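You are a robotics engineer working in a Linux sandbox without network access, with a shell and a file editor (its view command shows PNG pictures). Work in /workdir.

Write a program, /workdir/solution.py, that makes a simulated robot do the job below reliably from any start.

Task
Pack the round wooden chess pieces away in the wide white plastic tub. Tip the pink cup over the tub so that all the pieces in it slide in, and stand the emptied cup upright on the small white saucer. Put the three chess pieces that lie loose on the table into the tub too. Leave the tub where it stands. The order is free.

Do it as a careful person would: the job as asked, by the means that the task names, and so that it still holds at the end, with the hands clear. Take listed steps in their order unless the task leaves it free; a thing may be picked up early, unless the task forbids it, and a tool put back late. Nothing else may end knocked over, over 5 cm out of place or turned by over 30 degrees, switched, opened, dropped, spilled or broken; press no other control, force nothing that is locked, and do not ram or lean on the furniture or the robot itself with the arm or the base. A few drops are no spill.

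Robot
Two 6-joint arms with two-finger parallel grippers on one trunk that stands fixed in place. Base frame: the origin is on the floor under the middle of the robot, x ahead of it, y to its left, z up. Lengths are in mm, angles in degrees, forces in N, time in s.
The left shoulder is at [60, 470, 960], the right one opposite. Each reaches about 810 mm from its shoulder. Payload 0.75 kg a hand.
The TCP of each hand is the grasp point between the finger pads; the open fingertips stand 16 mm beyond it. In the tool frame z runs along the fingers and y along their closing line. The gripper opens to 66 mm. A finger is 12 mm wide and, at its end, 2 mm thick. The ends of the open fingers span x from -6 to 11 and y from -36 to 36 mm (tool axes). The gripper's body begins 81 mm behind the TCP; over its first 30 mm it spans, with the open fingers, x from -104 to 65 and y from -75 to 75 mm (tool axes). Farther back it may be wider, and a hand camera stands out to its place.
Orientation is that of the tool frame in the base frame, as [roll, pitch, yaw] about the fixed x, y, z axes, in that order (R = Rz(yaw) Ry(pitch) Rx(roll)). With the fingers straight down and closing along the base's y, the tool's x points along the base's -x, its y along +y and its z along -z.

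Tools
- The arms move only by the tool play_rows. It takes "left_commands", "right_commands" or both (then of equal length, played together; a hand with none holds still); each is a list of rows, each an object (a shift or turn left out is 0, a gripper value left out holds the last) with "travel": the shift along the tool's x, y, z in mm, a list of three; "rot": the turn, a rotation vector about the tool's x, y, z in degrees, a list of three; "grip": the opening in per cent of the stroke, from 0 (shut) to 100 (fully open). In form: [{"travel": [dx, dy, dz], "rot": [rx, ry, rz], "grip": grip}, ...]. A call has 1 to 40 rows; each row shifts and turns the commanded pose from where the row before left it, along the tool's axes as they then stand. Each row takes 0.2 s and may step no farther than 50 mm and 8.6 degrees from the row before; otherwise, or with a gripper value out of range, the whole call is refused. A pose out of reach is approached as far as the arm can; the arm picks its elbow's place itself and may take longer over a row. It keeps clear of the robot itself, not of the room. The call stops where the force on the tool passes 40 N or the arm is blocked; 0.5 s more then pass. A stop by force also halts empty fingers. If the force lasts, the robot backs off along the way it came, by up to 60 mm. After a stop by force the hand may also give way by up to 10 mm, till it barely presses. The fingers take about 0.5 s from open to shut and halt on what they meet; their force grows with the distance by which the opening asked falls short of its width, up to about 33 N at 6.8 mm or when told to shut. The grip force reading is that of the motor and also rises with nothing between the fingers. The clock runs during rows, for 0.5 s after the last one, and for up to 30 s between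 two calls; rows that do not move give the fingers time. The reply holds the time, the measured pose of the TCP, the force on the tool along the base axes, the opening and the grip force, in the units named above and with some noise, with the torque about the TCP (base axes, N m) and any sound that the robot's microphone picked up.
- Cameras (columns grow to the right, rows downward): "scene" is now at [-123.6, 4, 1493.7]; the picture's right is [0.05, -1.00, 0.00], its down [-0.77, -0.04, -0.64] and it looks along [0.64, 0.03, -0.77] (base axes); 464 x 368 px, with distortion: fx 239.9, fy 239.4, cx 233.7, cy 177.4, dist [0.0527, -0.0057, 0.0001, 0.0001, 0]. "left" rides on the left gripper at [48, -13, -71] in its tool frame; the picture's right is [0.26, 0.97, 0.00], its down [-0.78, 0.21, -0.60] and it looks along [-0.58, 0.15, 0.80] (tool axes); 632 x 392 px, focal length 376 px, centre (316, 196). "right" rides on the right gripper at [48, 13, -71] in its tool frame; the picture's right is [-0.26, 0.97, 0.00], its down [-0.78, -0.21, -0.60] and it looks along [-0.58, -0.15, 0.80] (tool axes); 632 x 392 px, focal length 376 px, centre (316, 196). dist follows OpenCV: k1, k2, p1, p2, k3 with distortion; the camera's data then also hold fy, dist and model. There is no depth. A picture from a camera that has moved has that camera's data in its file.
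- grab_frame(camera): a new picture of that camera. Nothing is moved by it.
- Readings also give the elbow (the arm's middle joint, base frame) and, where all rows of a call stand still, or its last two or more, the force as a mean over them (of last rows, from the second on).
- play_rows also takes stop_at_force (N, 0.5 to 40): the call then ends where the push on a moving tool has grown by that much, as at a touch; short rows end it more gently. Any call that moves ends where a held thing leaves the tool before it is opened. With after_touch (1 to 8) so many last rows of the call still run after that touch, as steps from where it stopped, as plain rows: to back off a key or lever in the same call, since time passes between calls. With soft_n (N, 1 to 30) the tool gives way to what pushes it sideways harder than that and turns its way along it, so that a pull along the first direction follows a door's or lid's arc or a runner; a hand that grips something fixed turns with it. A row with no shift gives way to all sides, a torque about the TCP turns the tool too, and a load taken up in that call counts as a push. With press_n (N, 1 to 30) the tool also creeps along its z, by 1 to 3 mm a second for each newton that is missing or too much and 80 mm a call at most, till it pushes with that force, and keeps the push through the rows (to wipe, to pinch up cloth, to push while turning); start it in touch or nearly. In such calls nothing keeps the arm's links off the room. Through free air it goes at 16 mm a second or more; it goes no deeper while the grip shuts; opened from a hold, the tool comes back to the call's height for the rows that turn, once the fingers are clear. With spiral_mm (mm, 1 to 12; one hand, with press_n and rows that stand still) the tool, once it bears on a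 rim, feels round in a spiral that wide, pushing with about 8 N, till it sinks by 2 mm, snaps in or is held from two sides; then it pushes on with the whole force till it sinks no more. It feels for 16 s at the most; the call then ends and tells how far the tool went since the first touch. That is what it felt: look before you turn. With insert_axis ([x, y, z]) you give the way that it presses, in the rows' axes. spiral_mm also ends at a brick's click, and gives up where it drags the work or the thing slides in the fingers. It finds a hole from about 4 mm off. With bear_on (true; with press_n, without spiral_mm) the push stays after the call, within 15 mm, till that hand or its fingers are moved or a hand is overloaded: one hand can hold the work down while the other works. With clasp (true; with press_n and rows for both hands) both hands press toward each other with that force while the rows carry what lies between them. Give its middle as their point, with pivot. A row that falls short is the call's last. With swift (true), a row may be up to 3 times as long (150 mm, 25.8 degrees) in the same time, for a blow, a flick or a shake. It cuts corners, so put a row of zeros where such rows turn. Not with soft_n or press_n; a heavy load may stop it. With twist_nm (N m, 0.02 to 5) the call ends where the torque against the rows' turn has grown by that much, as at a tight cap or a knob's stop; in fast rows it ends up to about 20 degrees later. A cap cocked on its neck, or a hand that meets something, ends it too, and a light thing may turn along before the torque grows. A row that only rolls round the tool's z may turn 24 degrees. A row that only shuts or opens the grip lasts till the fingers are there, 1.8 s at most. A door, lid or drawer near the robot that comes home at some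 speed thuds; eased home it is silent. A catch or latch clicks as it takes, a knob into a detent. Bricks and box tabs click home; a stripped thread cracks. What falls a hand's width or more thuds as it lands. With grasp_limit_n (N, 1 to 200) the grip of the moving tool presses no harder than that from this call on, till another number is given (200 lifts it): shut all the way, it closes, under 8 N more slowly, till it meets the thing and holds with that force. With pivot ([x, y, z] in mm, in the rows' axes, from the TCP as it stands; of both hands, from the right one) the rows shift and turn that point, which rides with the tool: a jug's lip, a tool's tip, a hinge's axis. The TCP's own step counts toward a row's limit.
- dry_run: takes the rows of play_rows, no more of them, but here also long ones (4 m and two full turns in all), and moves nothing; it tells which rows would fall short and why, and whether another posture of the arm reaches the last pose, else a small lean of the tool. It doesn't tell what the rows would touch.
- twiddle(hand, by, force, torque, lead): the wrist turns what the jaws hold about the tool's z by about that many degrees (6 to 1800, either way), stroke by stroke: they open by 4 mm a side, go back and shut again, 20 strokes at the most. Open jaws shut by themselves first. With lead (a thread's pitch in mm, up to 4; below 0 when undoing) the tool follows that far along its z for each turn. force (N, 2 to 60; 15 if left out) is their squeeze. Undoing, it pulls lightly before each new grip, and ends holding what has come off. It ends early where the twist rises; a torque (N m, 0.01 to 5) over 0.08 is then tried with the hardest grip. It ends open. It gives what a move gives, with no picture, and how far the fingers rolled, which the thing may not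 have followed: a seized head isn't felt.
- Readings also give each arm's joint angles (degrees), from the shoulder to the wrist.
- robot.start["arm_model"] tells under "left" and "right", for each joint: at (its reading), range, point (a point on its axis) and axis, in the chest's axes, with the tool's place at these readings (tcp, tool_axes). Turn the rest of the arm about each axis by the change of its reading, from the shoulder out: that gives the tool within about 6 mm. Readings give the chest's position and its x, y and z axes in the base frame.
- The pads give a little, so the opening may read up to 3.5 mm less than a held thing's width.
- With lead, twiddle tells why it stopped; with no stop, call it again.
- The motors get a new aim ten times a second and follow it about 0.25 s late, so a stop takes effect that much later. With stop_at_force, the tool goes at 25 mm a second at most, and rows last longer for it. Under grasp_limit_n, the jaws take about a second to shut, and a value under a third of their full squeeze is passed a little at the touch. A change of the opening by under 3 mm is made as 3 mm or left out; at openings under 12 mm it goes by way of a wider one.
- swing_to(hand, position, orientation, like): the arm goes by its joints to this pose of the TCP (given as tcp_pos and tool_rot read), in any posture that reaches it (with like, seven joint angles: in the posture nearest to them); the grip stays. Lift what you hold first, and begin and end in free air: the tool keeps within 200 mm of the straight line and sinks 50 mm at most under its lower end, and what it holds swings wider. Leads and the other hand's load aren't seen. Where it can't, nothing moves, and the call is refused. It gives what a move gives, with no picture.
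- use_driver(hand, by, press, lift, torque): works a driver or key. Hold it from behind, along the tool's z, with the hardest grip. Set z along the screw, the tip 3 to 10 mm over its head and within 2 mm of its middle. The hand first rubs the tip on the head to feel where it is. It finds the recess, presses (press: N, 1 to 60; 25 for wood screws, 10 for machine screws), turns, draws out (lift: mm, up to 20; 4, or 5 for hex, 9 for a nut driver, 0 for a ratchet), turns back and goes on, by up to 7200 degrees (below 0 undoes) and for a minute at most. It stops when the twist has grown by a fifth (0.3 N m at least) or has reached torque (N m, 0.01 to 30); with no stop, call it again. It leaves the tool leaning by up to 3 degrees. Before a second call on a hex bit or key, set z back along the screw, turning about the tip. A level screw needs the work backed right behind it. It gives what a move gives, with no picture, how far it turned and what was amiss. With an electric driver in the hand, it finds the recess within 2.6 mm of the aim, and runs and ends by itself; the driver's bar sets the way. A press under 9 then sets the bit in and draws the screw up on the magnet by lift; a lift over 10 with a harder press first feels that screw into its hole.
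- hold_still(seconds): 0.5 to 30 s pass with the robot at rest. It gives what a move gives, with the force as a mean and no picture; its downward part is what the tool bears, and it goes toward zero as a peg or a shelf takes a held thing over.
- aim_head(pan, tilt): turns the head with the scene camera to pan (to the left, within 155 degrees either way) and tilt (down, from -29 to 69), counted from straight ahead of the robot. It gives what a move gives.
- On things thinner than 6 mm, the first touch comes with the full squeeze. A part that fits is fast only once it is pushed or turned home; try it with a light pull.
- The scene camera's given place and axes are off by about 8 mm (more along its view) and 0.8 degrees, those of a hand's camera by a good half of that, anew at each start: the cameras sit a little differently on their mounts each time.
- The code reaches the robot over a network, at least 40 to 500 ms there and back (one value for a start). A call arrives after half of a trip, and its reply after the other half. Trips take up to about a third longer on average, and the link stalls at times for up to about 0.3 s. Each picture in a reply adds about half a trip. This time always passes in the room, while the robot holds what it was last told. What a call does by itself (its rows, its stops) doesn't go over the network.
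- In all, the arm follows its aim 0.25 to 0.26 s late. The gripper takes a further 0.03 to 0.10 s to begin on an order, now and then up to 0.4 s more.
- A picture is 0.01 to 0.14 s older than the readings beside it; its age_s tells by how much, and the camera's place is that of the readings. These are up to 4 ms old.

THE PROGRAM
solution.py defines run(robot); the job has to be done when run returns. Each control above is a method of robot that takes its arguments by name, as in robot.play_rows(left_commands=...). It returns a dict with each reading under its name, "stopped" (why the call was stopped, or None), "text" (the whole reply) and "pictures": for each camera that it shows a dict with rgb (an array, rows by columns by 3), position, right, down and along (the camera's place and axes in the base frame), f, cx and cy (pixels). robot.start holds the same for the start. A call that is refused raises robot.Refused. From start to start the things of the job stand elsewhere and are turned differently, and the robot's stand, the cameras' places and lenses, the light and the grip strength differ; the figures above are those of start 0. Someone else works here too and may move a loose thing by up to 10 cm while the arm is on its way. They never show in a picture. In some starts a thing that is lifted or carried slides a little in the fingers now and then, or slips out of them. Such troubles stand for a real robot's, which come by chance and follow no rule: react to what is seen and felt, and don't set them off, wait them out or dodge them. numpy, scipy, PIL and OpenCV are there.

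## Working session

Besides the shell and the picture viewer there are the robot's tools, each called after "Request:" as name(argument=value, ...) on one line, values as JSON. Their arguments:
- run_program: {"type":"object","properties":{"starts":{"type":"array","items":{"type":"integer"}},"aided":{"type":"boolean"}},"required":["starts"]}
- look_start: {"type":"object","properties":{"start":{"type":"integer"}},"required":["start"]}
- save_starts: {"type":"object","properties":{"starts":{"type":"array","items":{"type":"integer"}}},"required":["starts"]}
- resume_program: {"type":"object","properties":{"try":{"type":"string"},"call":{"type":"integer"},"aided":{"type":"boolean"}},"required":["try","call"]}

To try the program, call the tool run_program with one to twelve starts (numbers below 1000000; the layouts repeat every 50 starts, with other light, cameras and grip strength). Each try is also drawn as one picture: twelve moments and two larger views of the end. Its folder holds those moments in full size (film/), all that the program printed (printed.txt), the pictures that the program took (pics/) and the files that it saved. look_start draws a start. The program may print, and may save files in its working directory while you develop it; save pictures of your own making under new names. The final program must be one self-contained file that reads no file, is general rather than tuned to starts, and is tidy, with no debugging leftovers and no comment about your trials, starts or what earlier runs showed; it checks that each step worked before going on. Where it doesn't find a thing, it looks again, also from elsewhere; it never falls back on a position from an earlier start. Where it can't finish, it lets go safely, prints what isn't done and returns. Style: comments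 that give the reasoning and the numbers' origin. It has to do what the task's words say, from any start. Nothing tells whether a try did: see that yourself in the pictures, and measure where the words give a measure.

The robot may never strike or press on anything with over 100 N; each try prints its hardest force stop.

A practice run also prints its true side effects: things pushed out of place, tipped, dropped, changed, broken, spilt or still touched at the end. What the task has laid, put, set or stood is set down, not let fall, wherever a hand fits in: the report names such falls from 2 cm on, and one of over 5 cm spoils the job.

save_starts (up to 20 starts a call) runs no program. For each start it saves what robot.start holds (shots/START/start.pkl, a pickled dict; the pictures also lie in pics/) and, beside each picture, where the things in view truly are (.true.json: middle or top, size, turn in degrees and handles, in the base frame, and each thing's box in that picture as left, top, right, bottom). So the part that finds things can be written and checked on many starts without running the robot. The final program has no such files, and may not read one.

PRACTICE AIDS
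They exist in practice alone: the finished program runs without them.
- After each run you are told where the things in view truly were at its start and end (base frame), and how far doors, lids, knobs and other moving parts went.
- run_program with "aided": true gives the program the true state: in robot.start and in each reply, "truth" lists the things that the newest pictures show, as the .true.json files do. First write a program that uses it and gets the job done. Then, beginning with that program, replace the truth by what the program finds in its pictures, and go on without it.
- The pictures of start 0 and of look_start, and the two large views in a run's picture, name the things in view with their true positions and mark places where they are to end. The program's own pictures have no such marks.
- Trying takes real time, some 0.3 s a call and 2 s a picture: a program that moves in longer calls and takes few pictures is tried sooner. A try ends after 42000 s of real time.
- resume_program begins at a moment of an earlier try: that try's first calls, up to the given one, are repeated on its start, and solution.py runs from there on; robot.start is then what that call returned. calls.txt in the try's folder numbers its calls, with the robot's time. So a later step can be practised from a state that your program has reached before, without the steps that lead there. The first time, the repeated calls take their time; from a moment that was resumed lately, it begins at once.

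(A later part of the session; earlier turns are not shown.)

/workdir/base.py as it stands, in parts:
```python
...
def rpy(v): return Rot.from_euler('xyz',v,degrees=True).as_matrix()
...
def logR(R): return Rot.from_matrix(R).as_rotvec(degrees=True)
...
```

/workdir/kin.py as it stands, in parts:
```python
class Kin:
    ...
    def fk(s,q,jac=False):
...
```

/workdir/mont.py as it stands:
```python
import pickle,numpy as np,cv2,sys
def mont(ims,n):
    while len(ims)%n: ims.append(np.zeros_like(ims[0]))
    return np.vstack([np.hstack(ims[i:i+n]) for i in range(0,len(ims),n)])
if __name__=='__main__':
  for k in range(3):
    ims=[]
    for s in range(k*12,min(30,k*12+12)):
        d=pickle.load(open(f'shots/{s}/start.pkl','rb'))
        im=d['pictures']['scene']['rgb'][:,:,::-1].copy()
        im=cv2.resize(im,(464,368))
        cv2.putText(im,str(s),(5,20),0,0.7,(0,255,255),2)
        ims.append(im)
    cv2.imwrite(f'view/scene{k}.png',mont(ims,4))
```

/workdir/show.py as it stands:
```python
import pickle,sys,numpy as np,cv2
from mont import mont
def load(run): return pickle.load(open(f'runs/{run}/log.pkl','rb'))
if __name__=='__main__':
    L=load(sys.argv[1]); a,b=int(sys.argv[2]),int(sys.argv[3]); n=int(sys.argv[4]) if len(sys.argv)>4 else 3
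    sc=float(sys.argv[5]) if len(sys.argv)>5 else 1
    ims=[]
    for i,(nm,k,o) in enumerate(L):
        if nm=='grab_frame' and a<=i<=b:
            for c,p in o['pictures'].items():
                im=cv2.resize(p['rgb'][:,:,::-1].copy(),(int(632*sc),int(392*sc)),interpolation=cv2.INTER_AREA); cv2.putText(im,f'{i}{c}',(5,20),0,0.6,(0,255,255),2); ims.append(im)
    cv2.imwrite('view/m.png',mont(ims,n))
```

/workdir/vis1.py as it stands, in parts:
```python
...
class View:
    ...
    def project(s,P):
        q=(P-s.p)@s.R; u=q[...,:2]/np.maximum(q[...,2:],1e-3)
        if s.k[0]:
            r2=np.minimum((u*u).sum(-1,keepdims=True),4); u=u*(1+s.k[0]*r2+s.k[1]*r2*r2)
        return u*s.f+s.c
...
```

View /workdir/view/m.png

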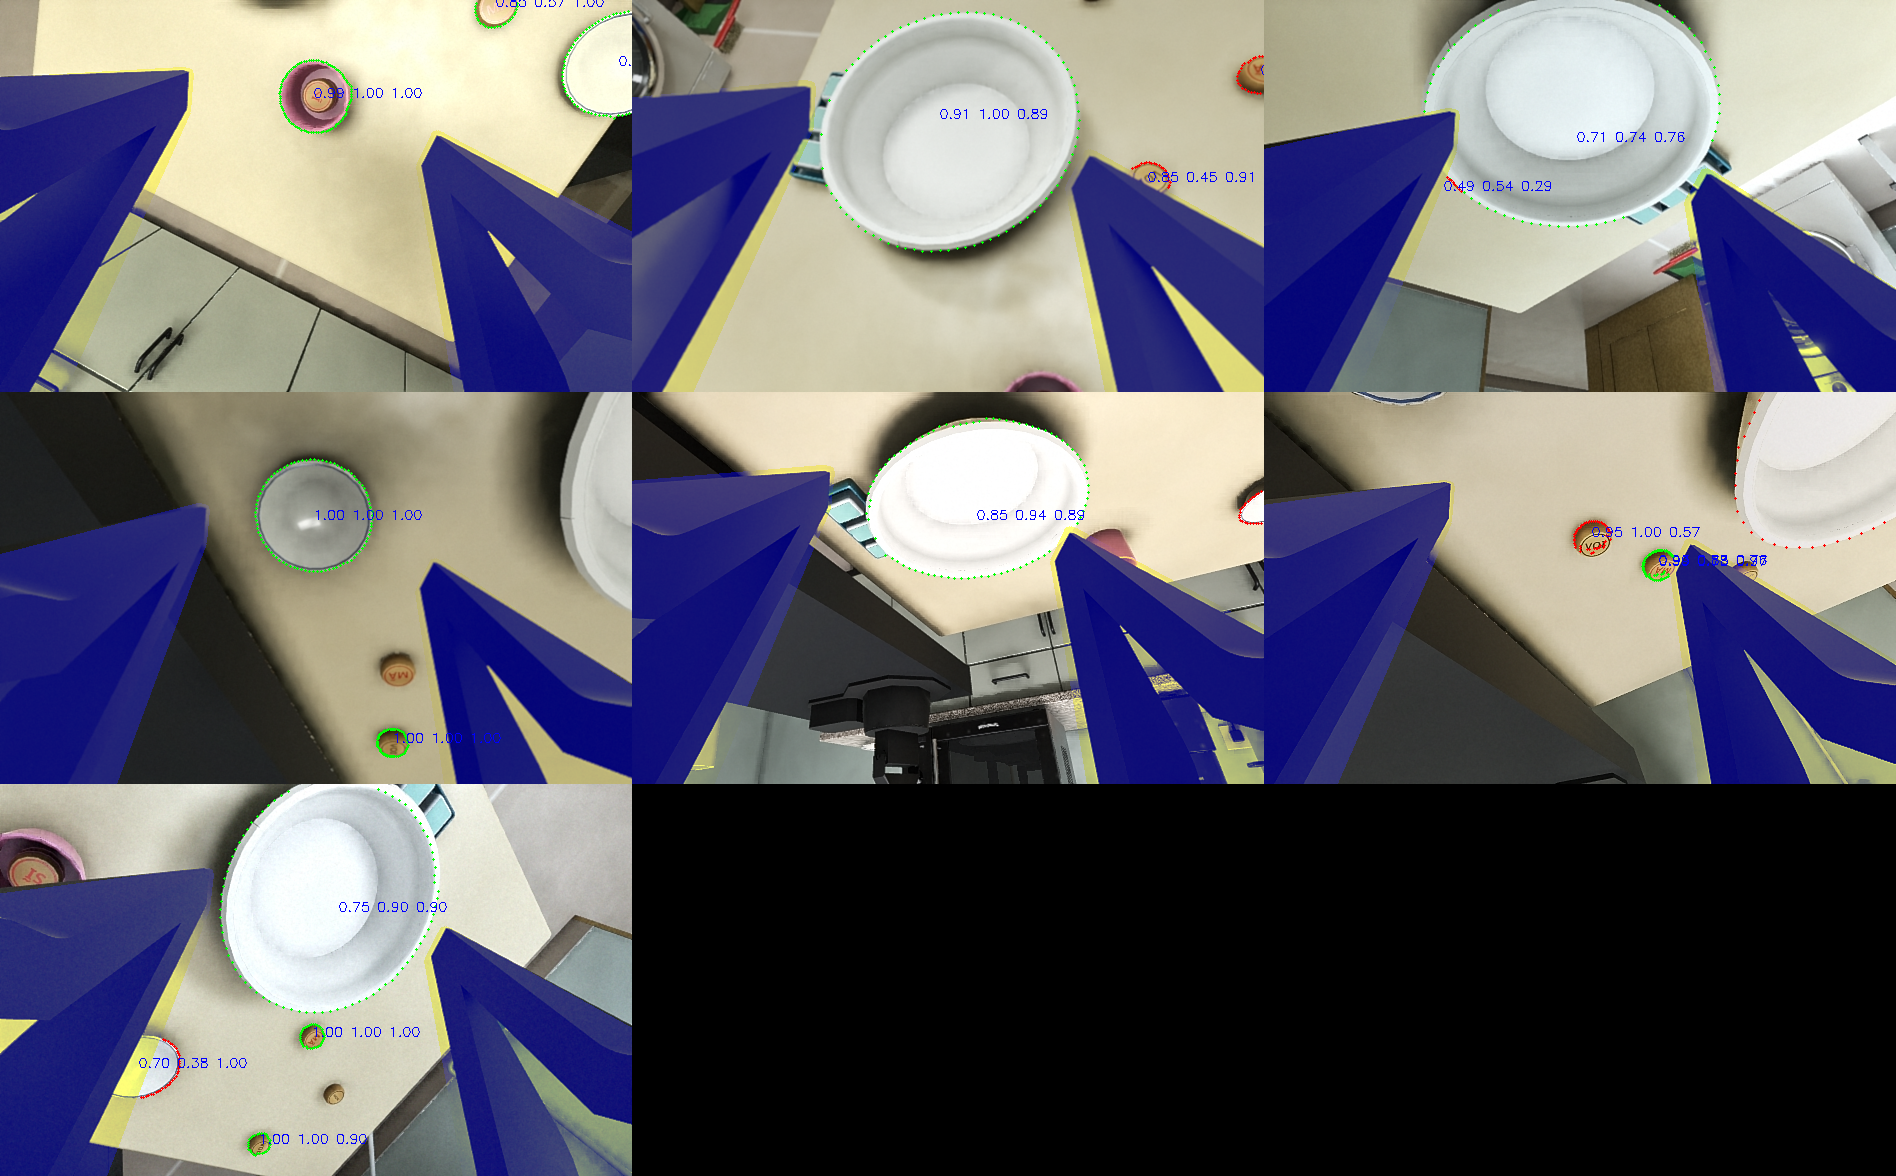

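```bash
cd /workdir && cat > an7.py <<'E'
exec(open('base.py').read())
import re
P=pickle.load(open('runs/007_start0/probe.pkl','rb')); D=[]
for p,R,tilt,o in P:
    t=o.get('left hand would fall short','')
    m=re.search(r'\(row (\d+): ([^;]*); short by ([\d.]+)',t)
    if not m: D.append((p,R,tilt,None)); continue
    if 'body' not in m[2] or m[1]=='1': continue
    D.append((p,R,tilt,400-6*(int(m[1])-1)+float(m[3])))
print(len(D),sum(d[3] is None for d in D))
pickle.dump(D,open('deck.pkl','wb'))
for z in (746,770,800):
    print(z,'vertical: azimuth of tool x -> least x',sorted((int(np.degrees(np.arctan2(R[1,0],R[0,0]))%360),int(x or 0)) for p,R,t,x in D if t==0 and p[2]==z))
    print(z,'tilted: heading,tilt,camera',sorted((int(np.degrees(np.arctan2(R[1,2],R[0,2]))),int(t),'dn' if R[2,0]<0 else 'up',int(x or 0)) for p,R,t,x in D if t>40 and p[2]==z))
E
python3 an7.py
```

```text
246 0
746 vertical: azimuth of tool x -> least x [(2, 204), (5, 209), (8, 209), (17, 218), (24, 223), (28, 227), (30, 230), (32, 230), (33, 231), (38, 237), (38, 238), (41, 238), (42, 237), (44, 240), (48, 243), (49, 242), (63, 251), (71, 252), (79, 253), (83, 254), (83, 254), (87, 252), (89, 251), (91, 251), (97, 250), (100, 251), (101, 252), (133, 241), (137, 236), (146, 234), (161, 241), (161, 241), (162, 238), (162, 240), (177, 241), (193, 233), (201, 230), (204, 229), (212, 231), (215, 232), (224, 238), (230, 242), (230, 242), (237, 246), (238, 246), (260, 252), (270, 251), (275, 253), (281, 253), (350, 211), (354, 212), (357, 214)]
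746 tilted: heading,tilt,camera [(-137, 54, 'up', 207), (-126, 47, 'up', 212), (-126, 51, 'up', 211), (-112, 40, 'up', 230), (-110, 48, 'up', 230), (-104, 49, 'dn', 237), (-102, 45, 'up', 241), (-97, 40, 'up', 243), (-97, 59, 'up', 241), (-96, 49, 'dn', 245), (-85, 50, 'up', 258), (-72, 44, 'dn', 270)]
770 vertical: azimuth of tool x -> least x [(4, 208), (6, 211), (18, 220), (22, 224), (27, 227), (46, 236), (51, 238), (78, 239), (78, 239), (78, 239), (81, 237), (82, 236), (88, 236), (89, 236), (93, 237), (96, 239), (103, 239), (105, 241), (119, 240), (126, 238), (166, 215), (176, 207), (177, 206), (203, 225), (206, 225), (215, 233), (221, 236), (228, 238), (230, 237), (231, 238), (238, 239), (243, 241), (252, 239), (252, 239), (260, 238), (263, 239), (266, 237), (268, 236), (270, 236), (353, 210), (355, 208), (356, 206)]
770 tilted: heading,tilt,camera [(-143, 42, 'up', 206), (-141, 44, 'up', 207), (-141, 47, 'dn', 206), (-138, 56, 'up', 212), (-138, 58, 'dn', 210), (-136, 45, 'dn', 208), (-136, 48, 'up', 211), (-132, 49, 'up', 212), (-129, 46, 'dn', 213), (-122, 49, 'dn', 218), (-120, 42, 'dn', 220), (-117, 40, 'up', 222), (-113, 53, 'up', 224), (-112, 55, 'up', 224), (-108, 43, 'dn', 233), (-108, 52, 'up', 231), (-104, 52, 'dn', 236), (-101, 46, 'up', 240), (-101, 47, 'dn', 240), (-97, 53, 'up', 245), (-91, 44, 'dn', 249), (-91, 44, 'up', 248), (-85, 48, 'dn', 257), (-84, 49, 'up', 258), (-84, 57, 'up', 258), (-83, 44, 'up', 261), (-65, 43, 'dn', 274)]
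800 vertical: azimuth of tool x -> least x [(0, 195), (7, 204), (16, 210), (27, 217), (28, 218), (44, 227), (51, 229), (57, 233), (64, 233), (69, 233), (72, 231), (76, 230), (79, 230), (84, 230), (93, 233), (95, 232), (106, 235), (114, 233), (118, 231), (126, 227), (128, 229), (136, 225), (138, 224), (141, 223), (144, 221), (149, 220), (157, 210), (176, 196), (177, 195), (179, 193), (186, 200), (198, 210), (219, 221), (222, 225), (226, 225), (243, 234), (247, 231), (249, 231), (250, 234), (253, 231), (259, 231), (276, 234)]
800 tilted: heading,tilt,camera [(-142, 50, 'dn', 209), (-137, 46, 'up', 212), (-136, 52, 'dn', 208), (-130, 53, 'up', 214), (-126, 47, 'up', 214), (-125, 54, 'up', 214), (-125, 56, 'up', 215), (-118, 41, 'up', 219), (-80, 49, 'dn', 243), (-45, 56, 'dn', 278), (-34, 50, 'dn', 275)]
```

```bash
cd /workdir && cat > an8.py <<'E'
exec(open('base.py').read())
from scipy.optimize import least_squares
np.set_printoptions(suppress=True,precision=1,linewidth=190)
D=pickle.load(open('deck.pkl','rb'))
def box(x0,x1,y0,y1,z0,z1,X0=None,X1=None,Y0=None,Y1=None):
    a=np.array([[x0,y0,z0],[x1,y0,z0],[x1,y1,z0],[x0,y1,z0]],float)
    b=np.array([[x0,y0,z1],[x1,y0,z1],[x1,y1,z1],[x0,y1,z1]],float) if X0 is None else np.array([[X0,Y0,z1],[X1,Y0,z1],[X1,Y1,z1],[X0,Y1,z1]],float)
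    E=[(a[i],a[i-1]) for i in range(4)]+[(b[i],b[i-1]) for i in range(4)]+list(zip(a,b))
    return E
def pred(v):
    E=box(-6,11,-36,36,16,v[2],-v[3],v[3],-v[4],v[4])+box(-v[5],v[5],-v[6],v[6],-v[7],-111)+box(0,v[8],-v[9],v[10],-v[11],-111)+box(-v[12],0,-v[13],v[13],-v[14],-135)+box(-v[15],v[15],-v[15],v[15],-100,-230)
    E=np.array(E); out=[]
    for p,R,t,x in D:
        W=E@R.T+[0,0,p[2]]; a,b=W[:,0],W[:,1]
        c=[a[a[:,2]<v[1],0],b[b[:,2]<v[1],0]]
        m=(a[:,2]<v[1])!=(b[:,2]<v[1]); f=(v[1]-a[m,2])/(b[m,2]-a[m,2]); c.append(a[m,0]+f*(b[m,0]-a[m,0]))
        out.append(v[0]-np.concatenate(c).min()-x)
    return np.array(out)
v0=np.array([176,836,-65,20,60,20,75,81,65,30,30,60,104,22,96,33.])
r=least_squares(lambda v:np.r_[pred(v),(v-v0)*.1],v0,loss='soft_l1',diff_step=1e-3); print(r.x); e=pred(r.x); print(np.percentile(e,[0,5,25,50,75,95,100]))
for d,a in zip(D,e):
    if abs(a)>5: print(d[0],d[1][:,2],d[1][:,0],d[3],a)
E
python3 an8.py
```

```text
[173.1 830.4 -51.2  29.   61.7  16.8  76.3  68.1   9.   54.1   2.3 716.2 104.9  21.6 368.9  33. ]
[-93.1  -7.1  -1.2   0.    1.2   3.7   8.1]
[400.  300.6 746. ] [ 0.  0. -1.] [-1.  0.  0.] 241.0 -36.6308216875488
[400.  110.7 800. ] [ 0.6 -0.4 -0.6] [-0.5  0.4 -0.8] 275.0 -6.691292720235765
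[400.  254.3 800. ] [ 0.  0. -1.] [ 0.1 -1.   0. ] 234.0 -5.115943227238091
[400.  331.7 746. ] [ 0.  0. -1.] [ 1. -0.  0.] 214.0 -9.555136613227944
[400. 270. 746.] [ 0.  0. -1.] [-0.9  0.3  0. ] 241.0 -20.58000040304279
[400.  202.7 746. ] [ 0.  0. -1.] [-1.   0.3  0. ] 240.0 -20.724419502245098
[400.   97.7 800. ] [ 0.3 -0.4 -0.9] [-0.8  0.3 -0.4] 218.0 8.088243431392414
[400.  214.2 770. ] [ 0.5 -0.3 -0.8] [0.8 0.6 0.3] 322.0 -51.32638422296111
[400.  279.3 770. ] [-0.1  0.6 -0.8] [0.8 0.5 0.2] 248.0 -27.95279738130438
[400.  263.8 800. ] [ 0.3 -0.2 -0.9] [-0.9  0.4 -0.3] 223.0 5.584422642475602
[400. 189. 746.] [ 0.2 -0.2 -1. ] [-0.9  0.4 -0.2] 253.0 -15.18074266378403
[400.   62.8 746. ] [ 0.  0. -1.] [-0.9 -0.4  0. ] 230.0 -7.285069949203233
[400.   19.7 746. ] [ 0.  0. -1.] [-1.   0.3  0. ] 238.0 -19.007838835659726
[400.  225.2 800. ] [ 0.  0. -1.] [-0.9  0.4  0. ] 210.0 5.273112170961269
[400.  203.9 800. ] [ 0.5 -0.2 -0.8] [ 0.9 -0.   0.5] 318.0 -93.06028252004626
[400.  138.3 746. ] [-0.3 -0.  -1. ] [-1.  -0.1  0.3] 205.0 -12.30497261568209
[400.  190.9 800. ] [ 0.3 -0.4 -0.9] [ 0.4  0.9 -0.2] 255.0 5.961394146136115
[400.  330.8 746. ] [ 0.  0. -1.] [-0.9  0.3  0. ] 241.0 -20.806627523878575
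[400.  116.8 746. ] [ 0.  0. -1.] [-1.  -0.2  0. ] 233.0 -17.242749539407896
```

```bash
cd /workdir && cat > an9.py <<'E'
exec(open('base.py').read()); exec(open('kin.py').read()); exec(open('vis1.py').read())
from show import load,mont
np.set_printoptions(suppress=True,precision=1,linewidth=190)
OFF={(1,'left'):[-1.5,.3,-1,2.5,2.9,-6],(1,'right'):[1.4,.5,-.5,-3.6,-.1,1.1],(3,'left'):[-1,.9,-1.5,2,2.6,-5.3],(3,'right'):[-.4,.9,-1.1,0,2.4,-2],(7,'left'):[-1.3,-.6,.4,4.5,-.8,-2.8],(7,'right'):[-1.4,-.5,-.4,3.4,2,-.8],(8,'left'):[1.8,.2,0,-4.2,-1.5,-.6],(8,'right'):[.8,.3,-.5,-2.6,.3,-.7],(10,'left'):[0,-.5,.7,.9,-2,.4],(10,'right'):[-.9,-.1,.1,2.8,.3,2.2],(12,'left'):[-1.5,.1,-.7,4.2,2.4,-4.1],(12,'right'):[-1.1,-.3,.3,3.3,-.4,-1.1],(20,'left'):[-.1,1.1,-1.1,-1,1.5,-3],(20,'right'):[.9,.7,-.6,-3.3,.7,1.2],(23,'left'):[0,.5,-.7,-.2,1.1,-2.4],(23,'right'):[1.2,-.8,.9,-2.1,-2.3,-.4]}
ims=[]
for s in [1,3,7,8,10,12,20,23]:
    L=load(f'005_start{s}')
    for h in ('left','right'):
        st=L[0][2]; K=Kin(st,h); d=np.array(OFF[s,h]); q2=np.array([45,20,90,0,70,0.])
        P=st['pictures'][h]; p=np.array(st[h+'_tcp_pos']); R=rpy(st[h+'_tool_rot']); v=View(P); cp=R.T@(v.p-p); cR=R.T@v.R
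        last=st; E=[]; T=[]
        for n,k,o in L:
            if 'left_tcp_pos' in o: last=o
            if h in o.get('pictures',{}):
                pic=o['pictures'][h]; a,A=K.fk(np.array(last[h+'_joint angles'])[K.J]); w=View(pic)
                E.append(np.r_[np.linalg.norm(a+A@cp-w.p),np.linalg.norm(logR((A@cR).T@w.R))])
                g=np.clip(np.log(pic['rgb'].max(2).astype(np.float32)+12),np.log(50),np.log(130)); row=[]
                for sg in (-1,1):
                    F=np.array([[16.3,46.,-20],[7.4,33.4,16.4],[-2.6,33.05,16.],[-8,33.05,-20]])*[1,sg,1]@R.T+p
                    u=v.project(F); o_=u[1].round().astype(int)
                    tm=1-cv2.fillPoly(np.zeros((60,80),np.uint8),[np.round((u-o_+[40,15])*16).astype(np.int32)],1,shift=4).astype(np.float32)
                    x0,y0=o_[0]-40-55,max(0,o_[1]-15-55)
                    sc=cv2.matchTemplate(g[y0:y0+170,x0:x0+190],tm,cv2.TM_CCOEFF_NORMED); y,x=np.unravel_index(sc.argmax(),sc.shape)
                    row+=[x0+x+40-o_[0],y0+y+15-o_[1],sc.max()]
                T.append(row)
                if len(T)==2: ims.append(pic['rgb'][40:260,120:520,::-1].copy())
        T=np.array(T); out=''
        for c in (0,3):
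            m=T[:,c+2]>.9; out+=' n%2d %s spread %s'%(m.sum(),np.median(T[m,c:c+2],0),np.ptp(T[m,c:c+2],axis=0))
        print(s,h[0],'err@start',K.fk(K.at+d)[0]-K.fk(K.at)[0],'@table',K.fk(q2+d)[0]-K.fk(q2)[0],'pic-vs-joints %.1f %.2f'%tuple(np.max(E,0)),out,np.round(T[0,[2,5]]*100))
print(cp,cR.round(3).tolist(),P['right'],P['position'],P.keys())
cv2.imwrite('view/m.png',mont(ims,4))
E
python3 an9.py
```

```text
Traceback (most recent call last):
  File "/workdir/an9.py", line 23, in <module>
    sc=cv2.matchTemplate(g[y0:y0+170,x0:x0+190],tm,cv2.TM_CCOEFF_NORMED); y,x=np.unravel_index(sc.argmax(),sc.shape)
cv2.error: OpenCV(4.12.0) /io/opencv/modules/imgproc/src/templmatch.cpp:1168: error: (-215:Assertion failed) (depth == CV_8U || depth == CV_32F) && type == _templ.type() && _img.dims() <= 2 in function 'matchTemplate'
```

View /workdir/view/m.png

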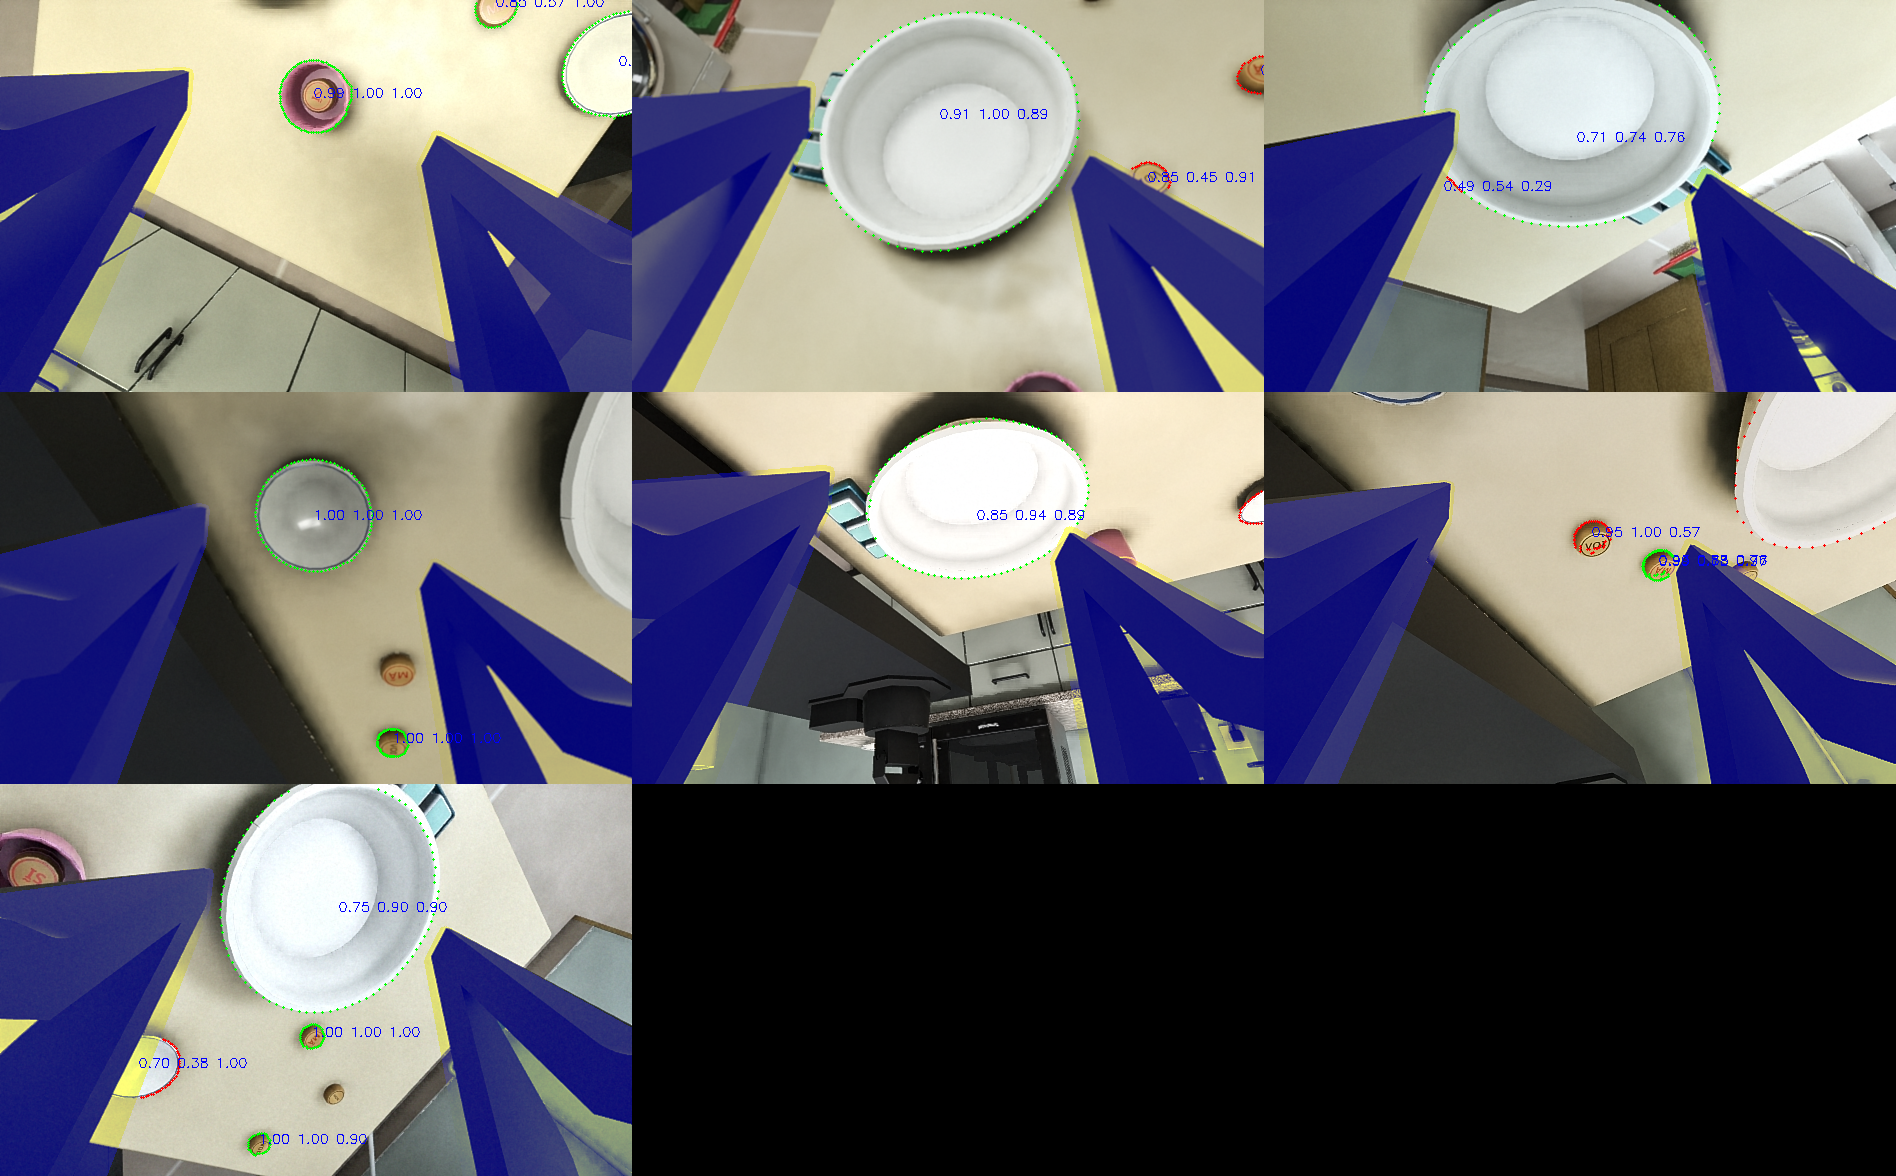

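```bash
cd /workdir && sed -i 's/np.log(50),np.log(130))/3.9,4.87)/' an9.py && python3 an9.py
```

```text
1 l err@start [-1.2  7.5  3.2] @table [-1.3  5.7  2.9] pic-vs-joints 1.8 0.16  n12 [  2. -25.] spread [0. 4.] n12 [ -1. -21.] spread [1. 2.] [96. 99.]
1 r err@start [ 4.1  0.5 -0.5] @table [ 2.7  1.4 -1. ] pic-vs-joints 1.6 0.16  n12 [-15. -19.] spread [1. 2.] n10 [-15. -24.] spread [0. 2.] [97. 90.]
3 l err@start [-1.2  2.6  1.2] @table [-0.5  1.9  0.7] pic-vs-joints 2.3 0.24  n13 [-8. -8.] spread [1. 1.] n12 [19.   0.5] spread [1. 1.] [79. 98.]
3 r err@start [ 0.9 -4.6 -0.9] @table [-0.1 -4.4 -1.4] pic-vs-joints 2.0 0.20  n15 [ -1. -12.] spread [0. 1.] n15 [  8. -17.] spread [1. 5.] [99. 94.]
7 l err@start [-4.  -3.2  3.4] @table [-2.2 -4.3  3.2] pic-vs-joints 2.7 0.31  n 9 [16. -5.] spread [0. 0.] n14 [21. -4.] spread [1. 2.] [83. 96.]
7 r err@start [-6.5 -3.8  5.8] @table [-3.5 -2.6  6.2] pic-vs-joints 1.7 0.21  n13 [ 1. 20.] spread [0. 1.] n 9 [-21.  26.] spread [1. 2.] [96. 81.]
8 l err@start [ 3.4 -4.6 -1.1] @table [ 3.6 -4.1 -1. ] pic-vs-joints 1.9 0.20  n12 [ 3. 24.] spread [1. 1.] n14 [ 2. 23.] spread [1. 1.] [98. 98.]
8 r err@start [ 2.9 -0.9  0.5] @table [ 2.7 -0.6  0.3] pic-vs-joints 1.6 0.20  n12 [-16. -16.] spread [1. 3.] n12 [ -7. -22.] spread [1. 2.] [98. 79.]
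10 l err@start [-0.  -5.   0.1] @table [ 0.5 -4.6  0.5] pic-vs-joints 1.3 0.18  n10 [15. 21.] spread [0. 1.] n13 [-8. 14.] spread [0. 0.] [97. 97.]
10 r err@start [-3.2  2.   0.4] @table [-2.6  0.7  0.5] pic-vs-joints 1.6 0.22  n12 [ -9. -19.] spread [1. 1.] n12 [-22. -19.] spread [0. 2.] [98. 98.]
12 l err@start [-4.9  4.8  3.4] @table [-4.9  1.3  3.3] pic-vs-joints 2.4 0.28  n10 [ 12. -14.] spread [0. 3.] n15 [  0. -14.] spread [0. 0.] [98. 99.]
12 r err@start [-3.   2.5  0.8] @table [-1.5  1.8  1.1] pic-vs-joints 2.3 0.18  n15 [20.  3.] spread [0. 1.] n13 [-29.  15.] spread [0. 1.] [96. 97.]
20 l err@start [ 3.2  2.8 -3. ] @table [ 2.7  3.  -3. ] pic-vs-joints 2.1 0.17  n10 [ 0. -1.] spread [1. 0.] n13 [-13.   0.] spread [1. 2.] [87. 98.]
20 r err@start [ 4.5 -2.7 -1.4] @table [ 3.1 -2.5 -2.1] pic-vs-joints 1.3 0.25  n12 [14.  7.] spread [0. 0.] n14 [-4. 11.] spread [0. 0.] [97. 97.]
23 l err@start [ 0.1  1.1 -0.1] @table [ 0.1  0.8 -0.4] pic-vs-joints 2.0 0.24  n14 [21.  -4.5] spread [1. 1.] n12 [ 5. -8.] spread [0. 0.] [98. 97.]
23 r err@start [0.2 4.5 1.7] @table [1.  4.6 2. ] pic-vs-joints 1.3 0.19  n13 [ 9. -5.] spread [1. 2.] n11 [-2. -4.] spread [0. 1.] [98. 89.]
[ 48.5  12.6 -71. ] [[-0.255, -0.776, -0.576], [0.967, -0.205, -0.152], [-0.0, -0.596, 0.803]] [ 0.3  1.  -0. ] [ 229.1  -72.8 1145.2] dict_keys(['position', 'right', 'down', 'along', 'f', 'cx', 'cy', 'age_s', 'rgb'])
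```

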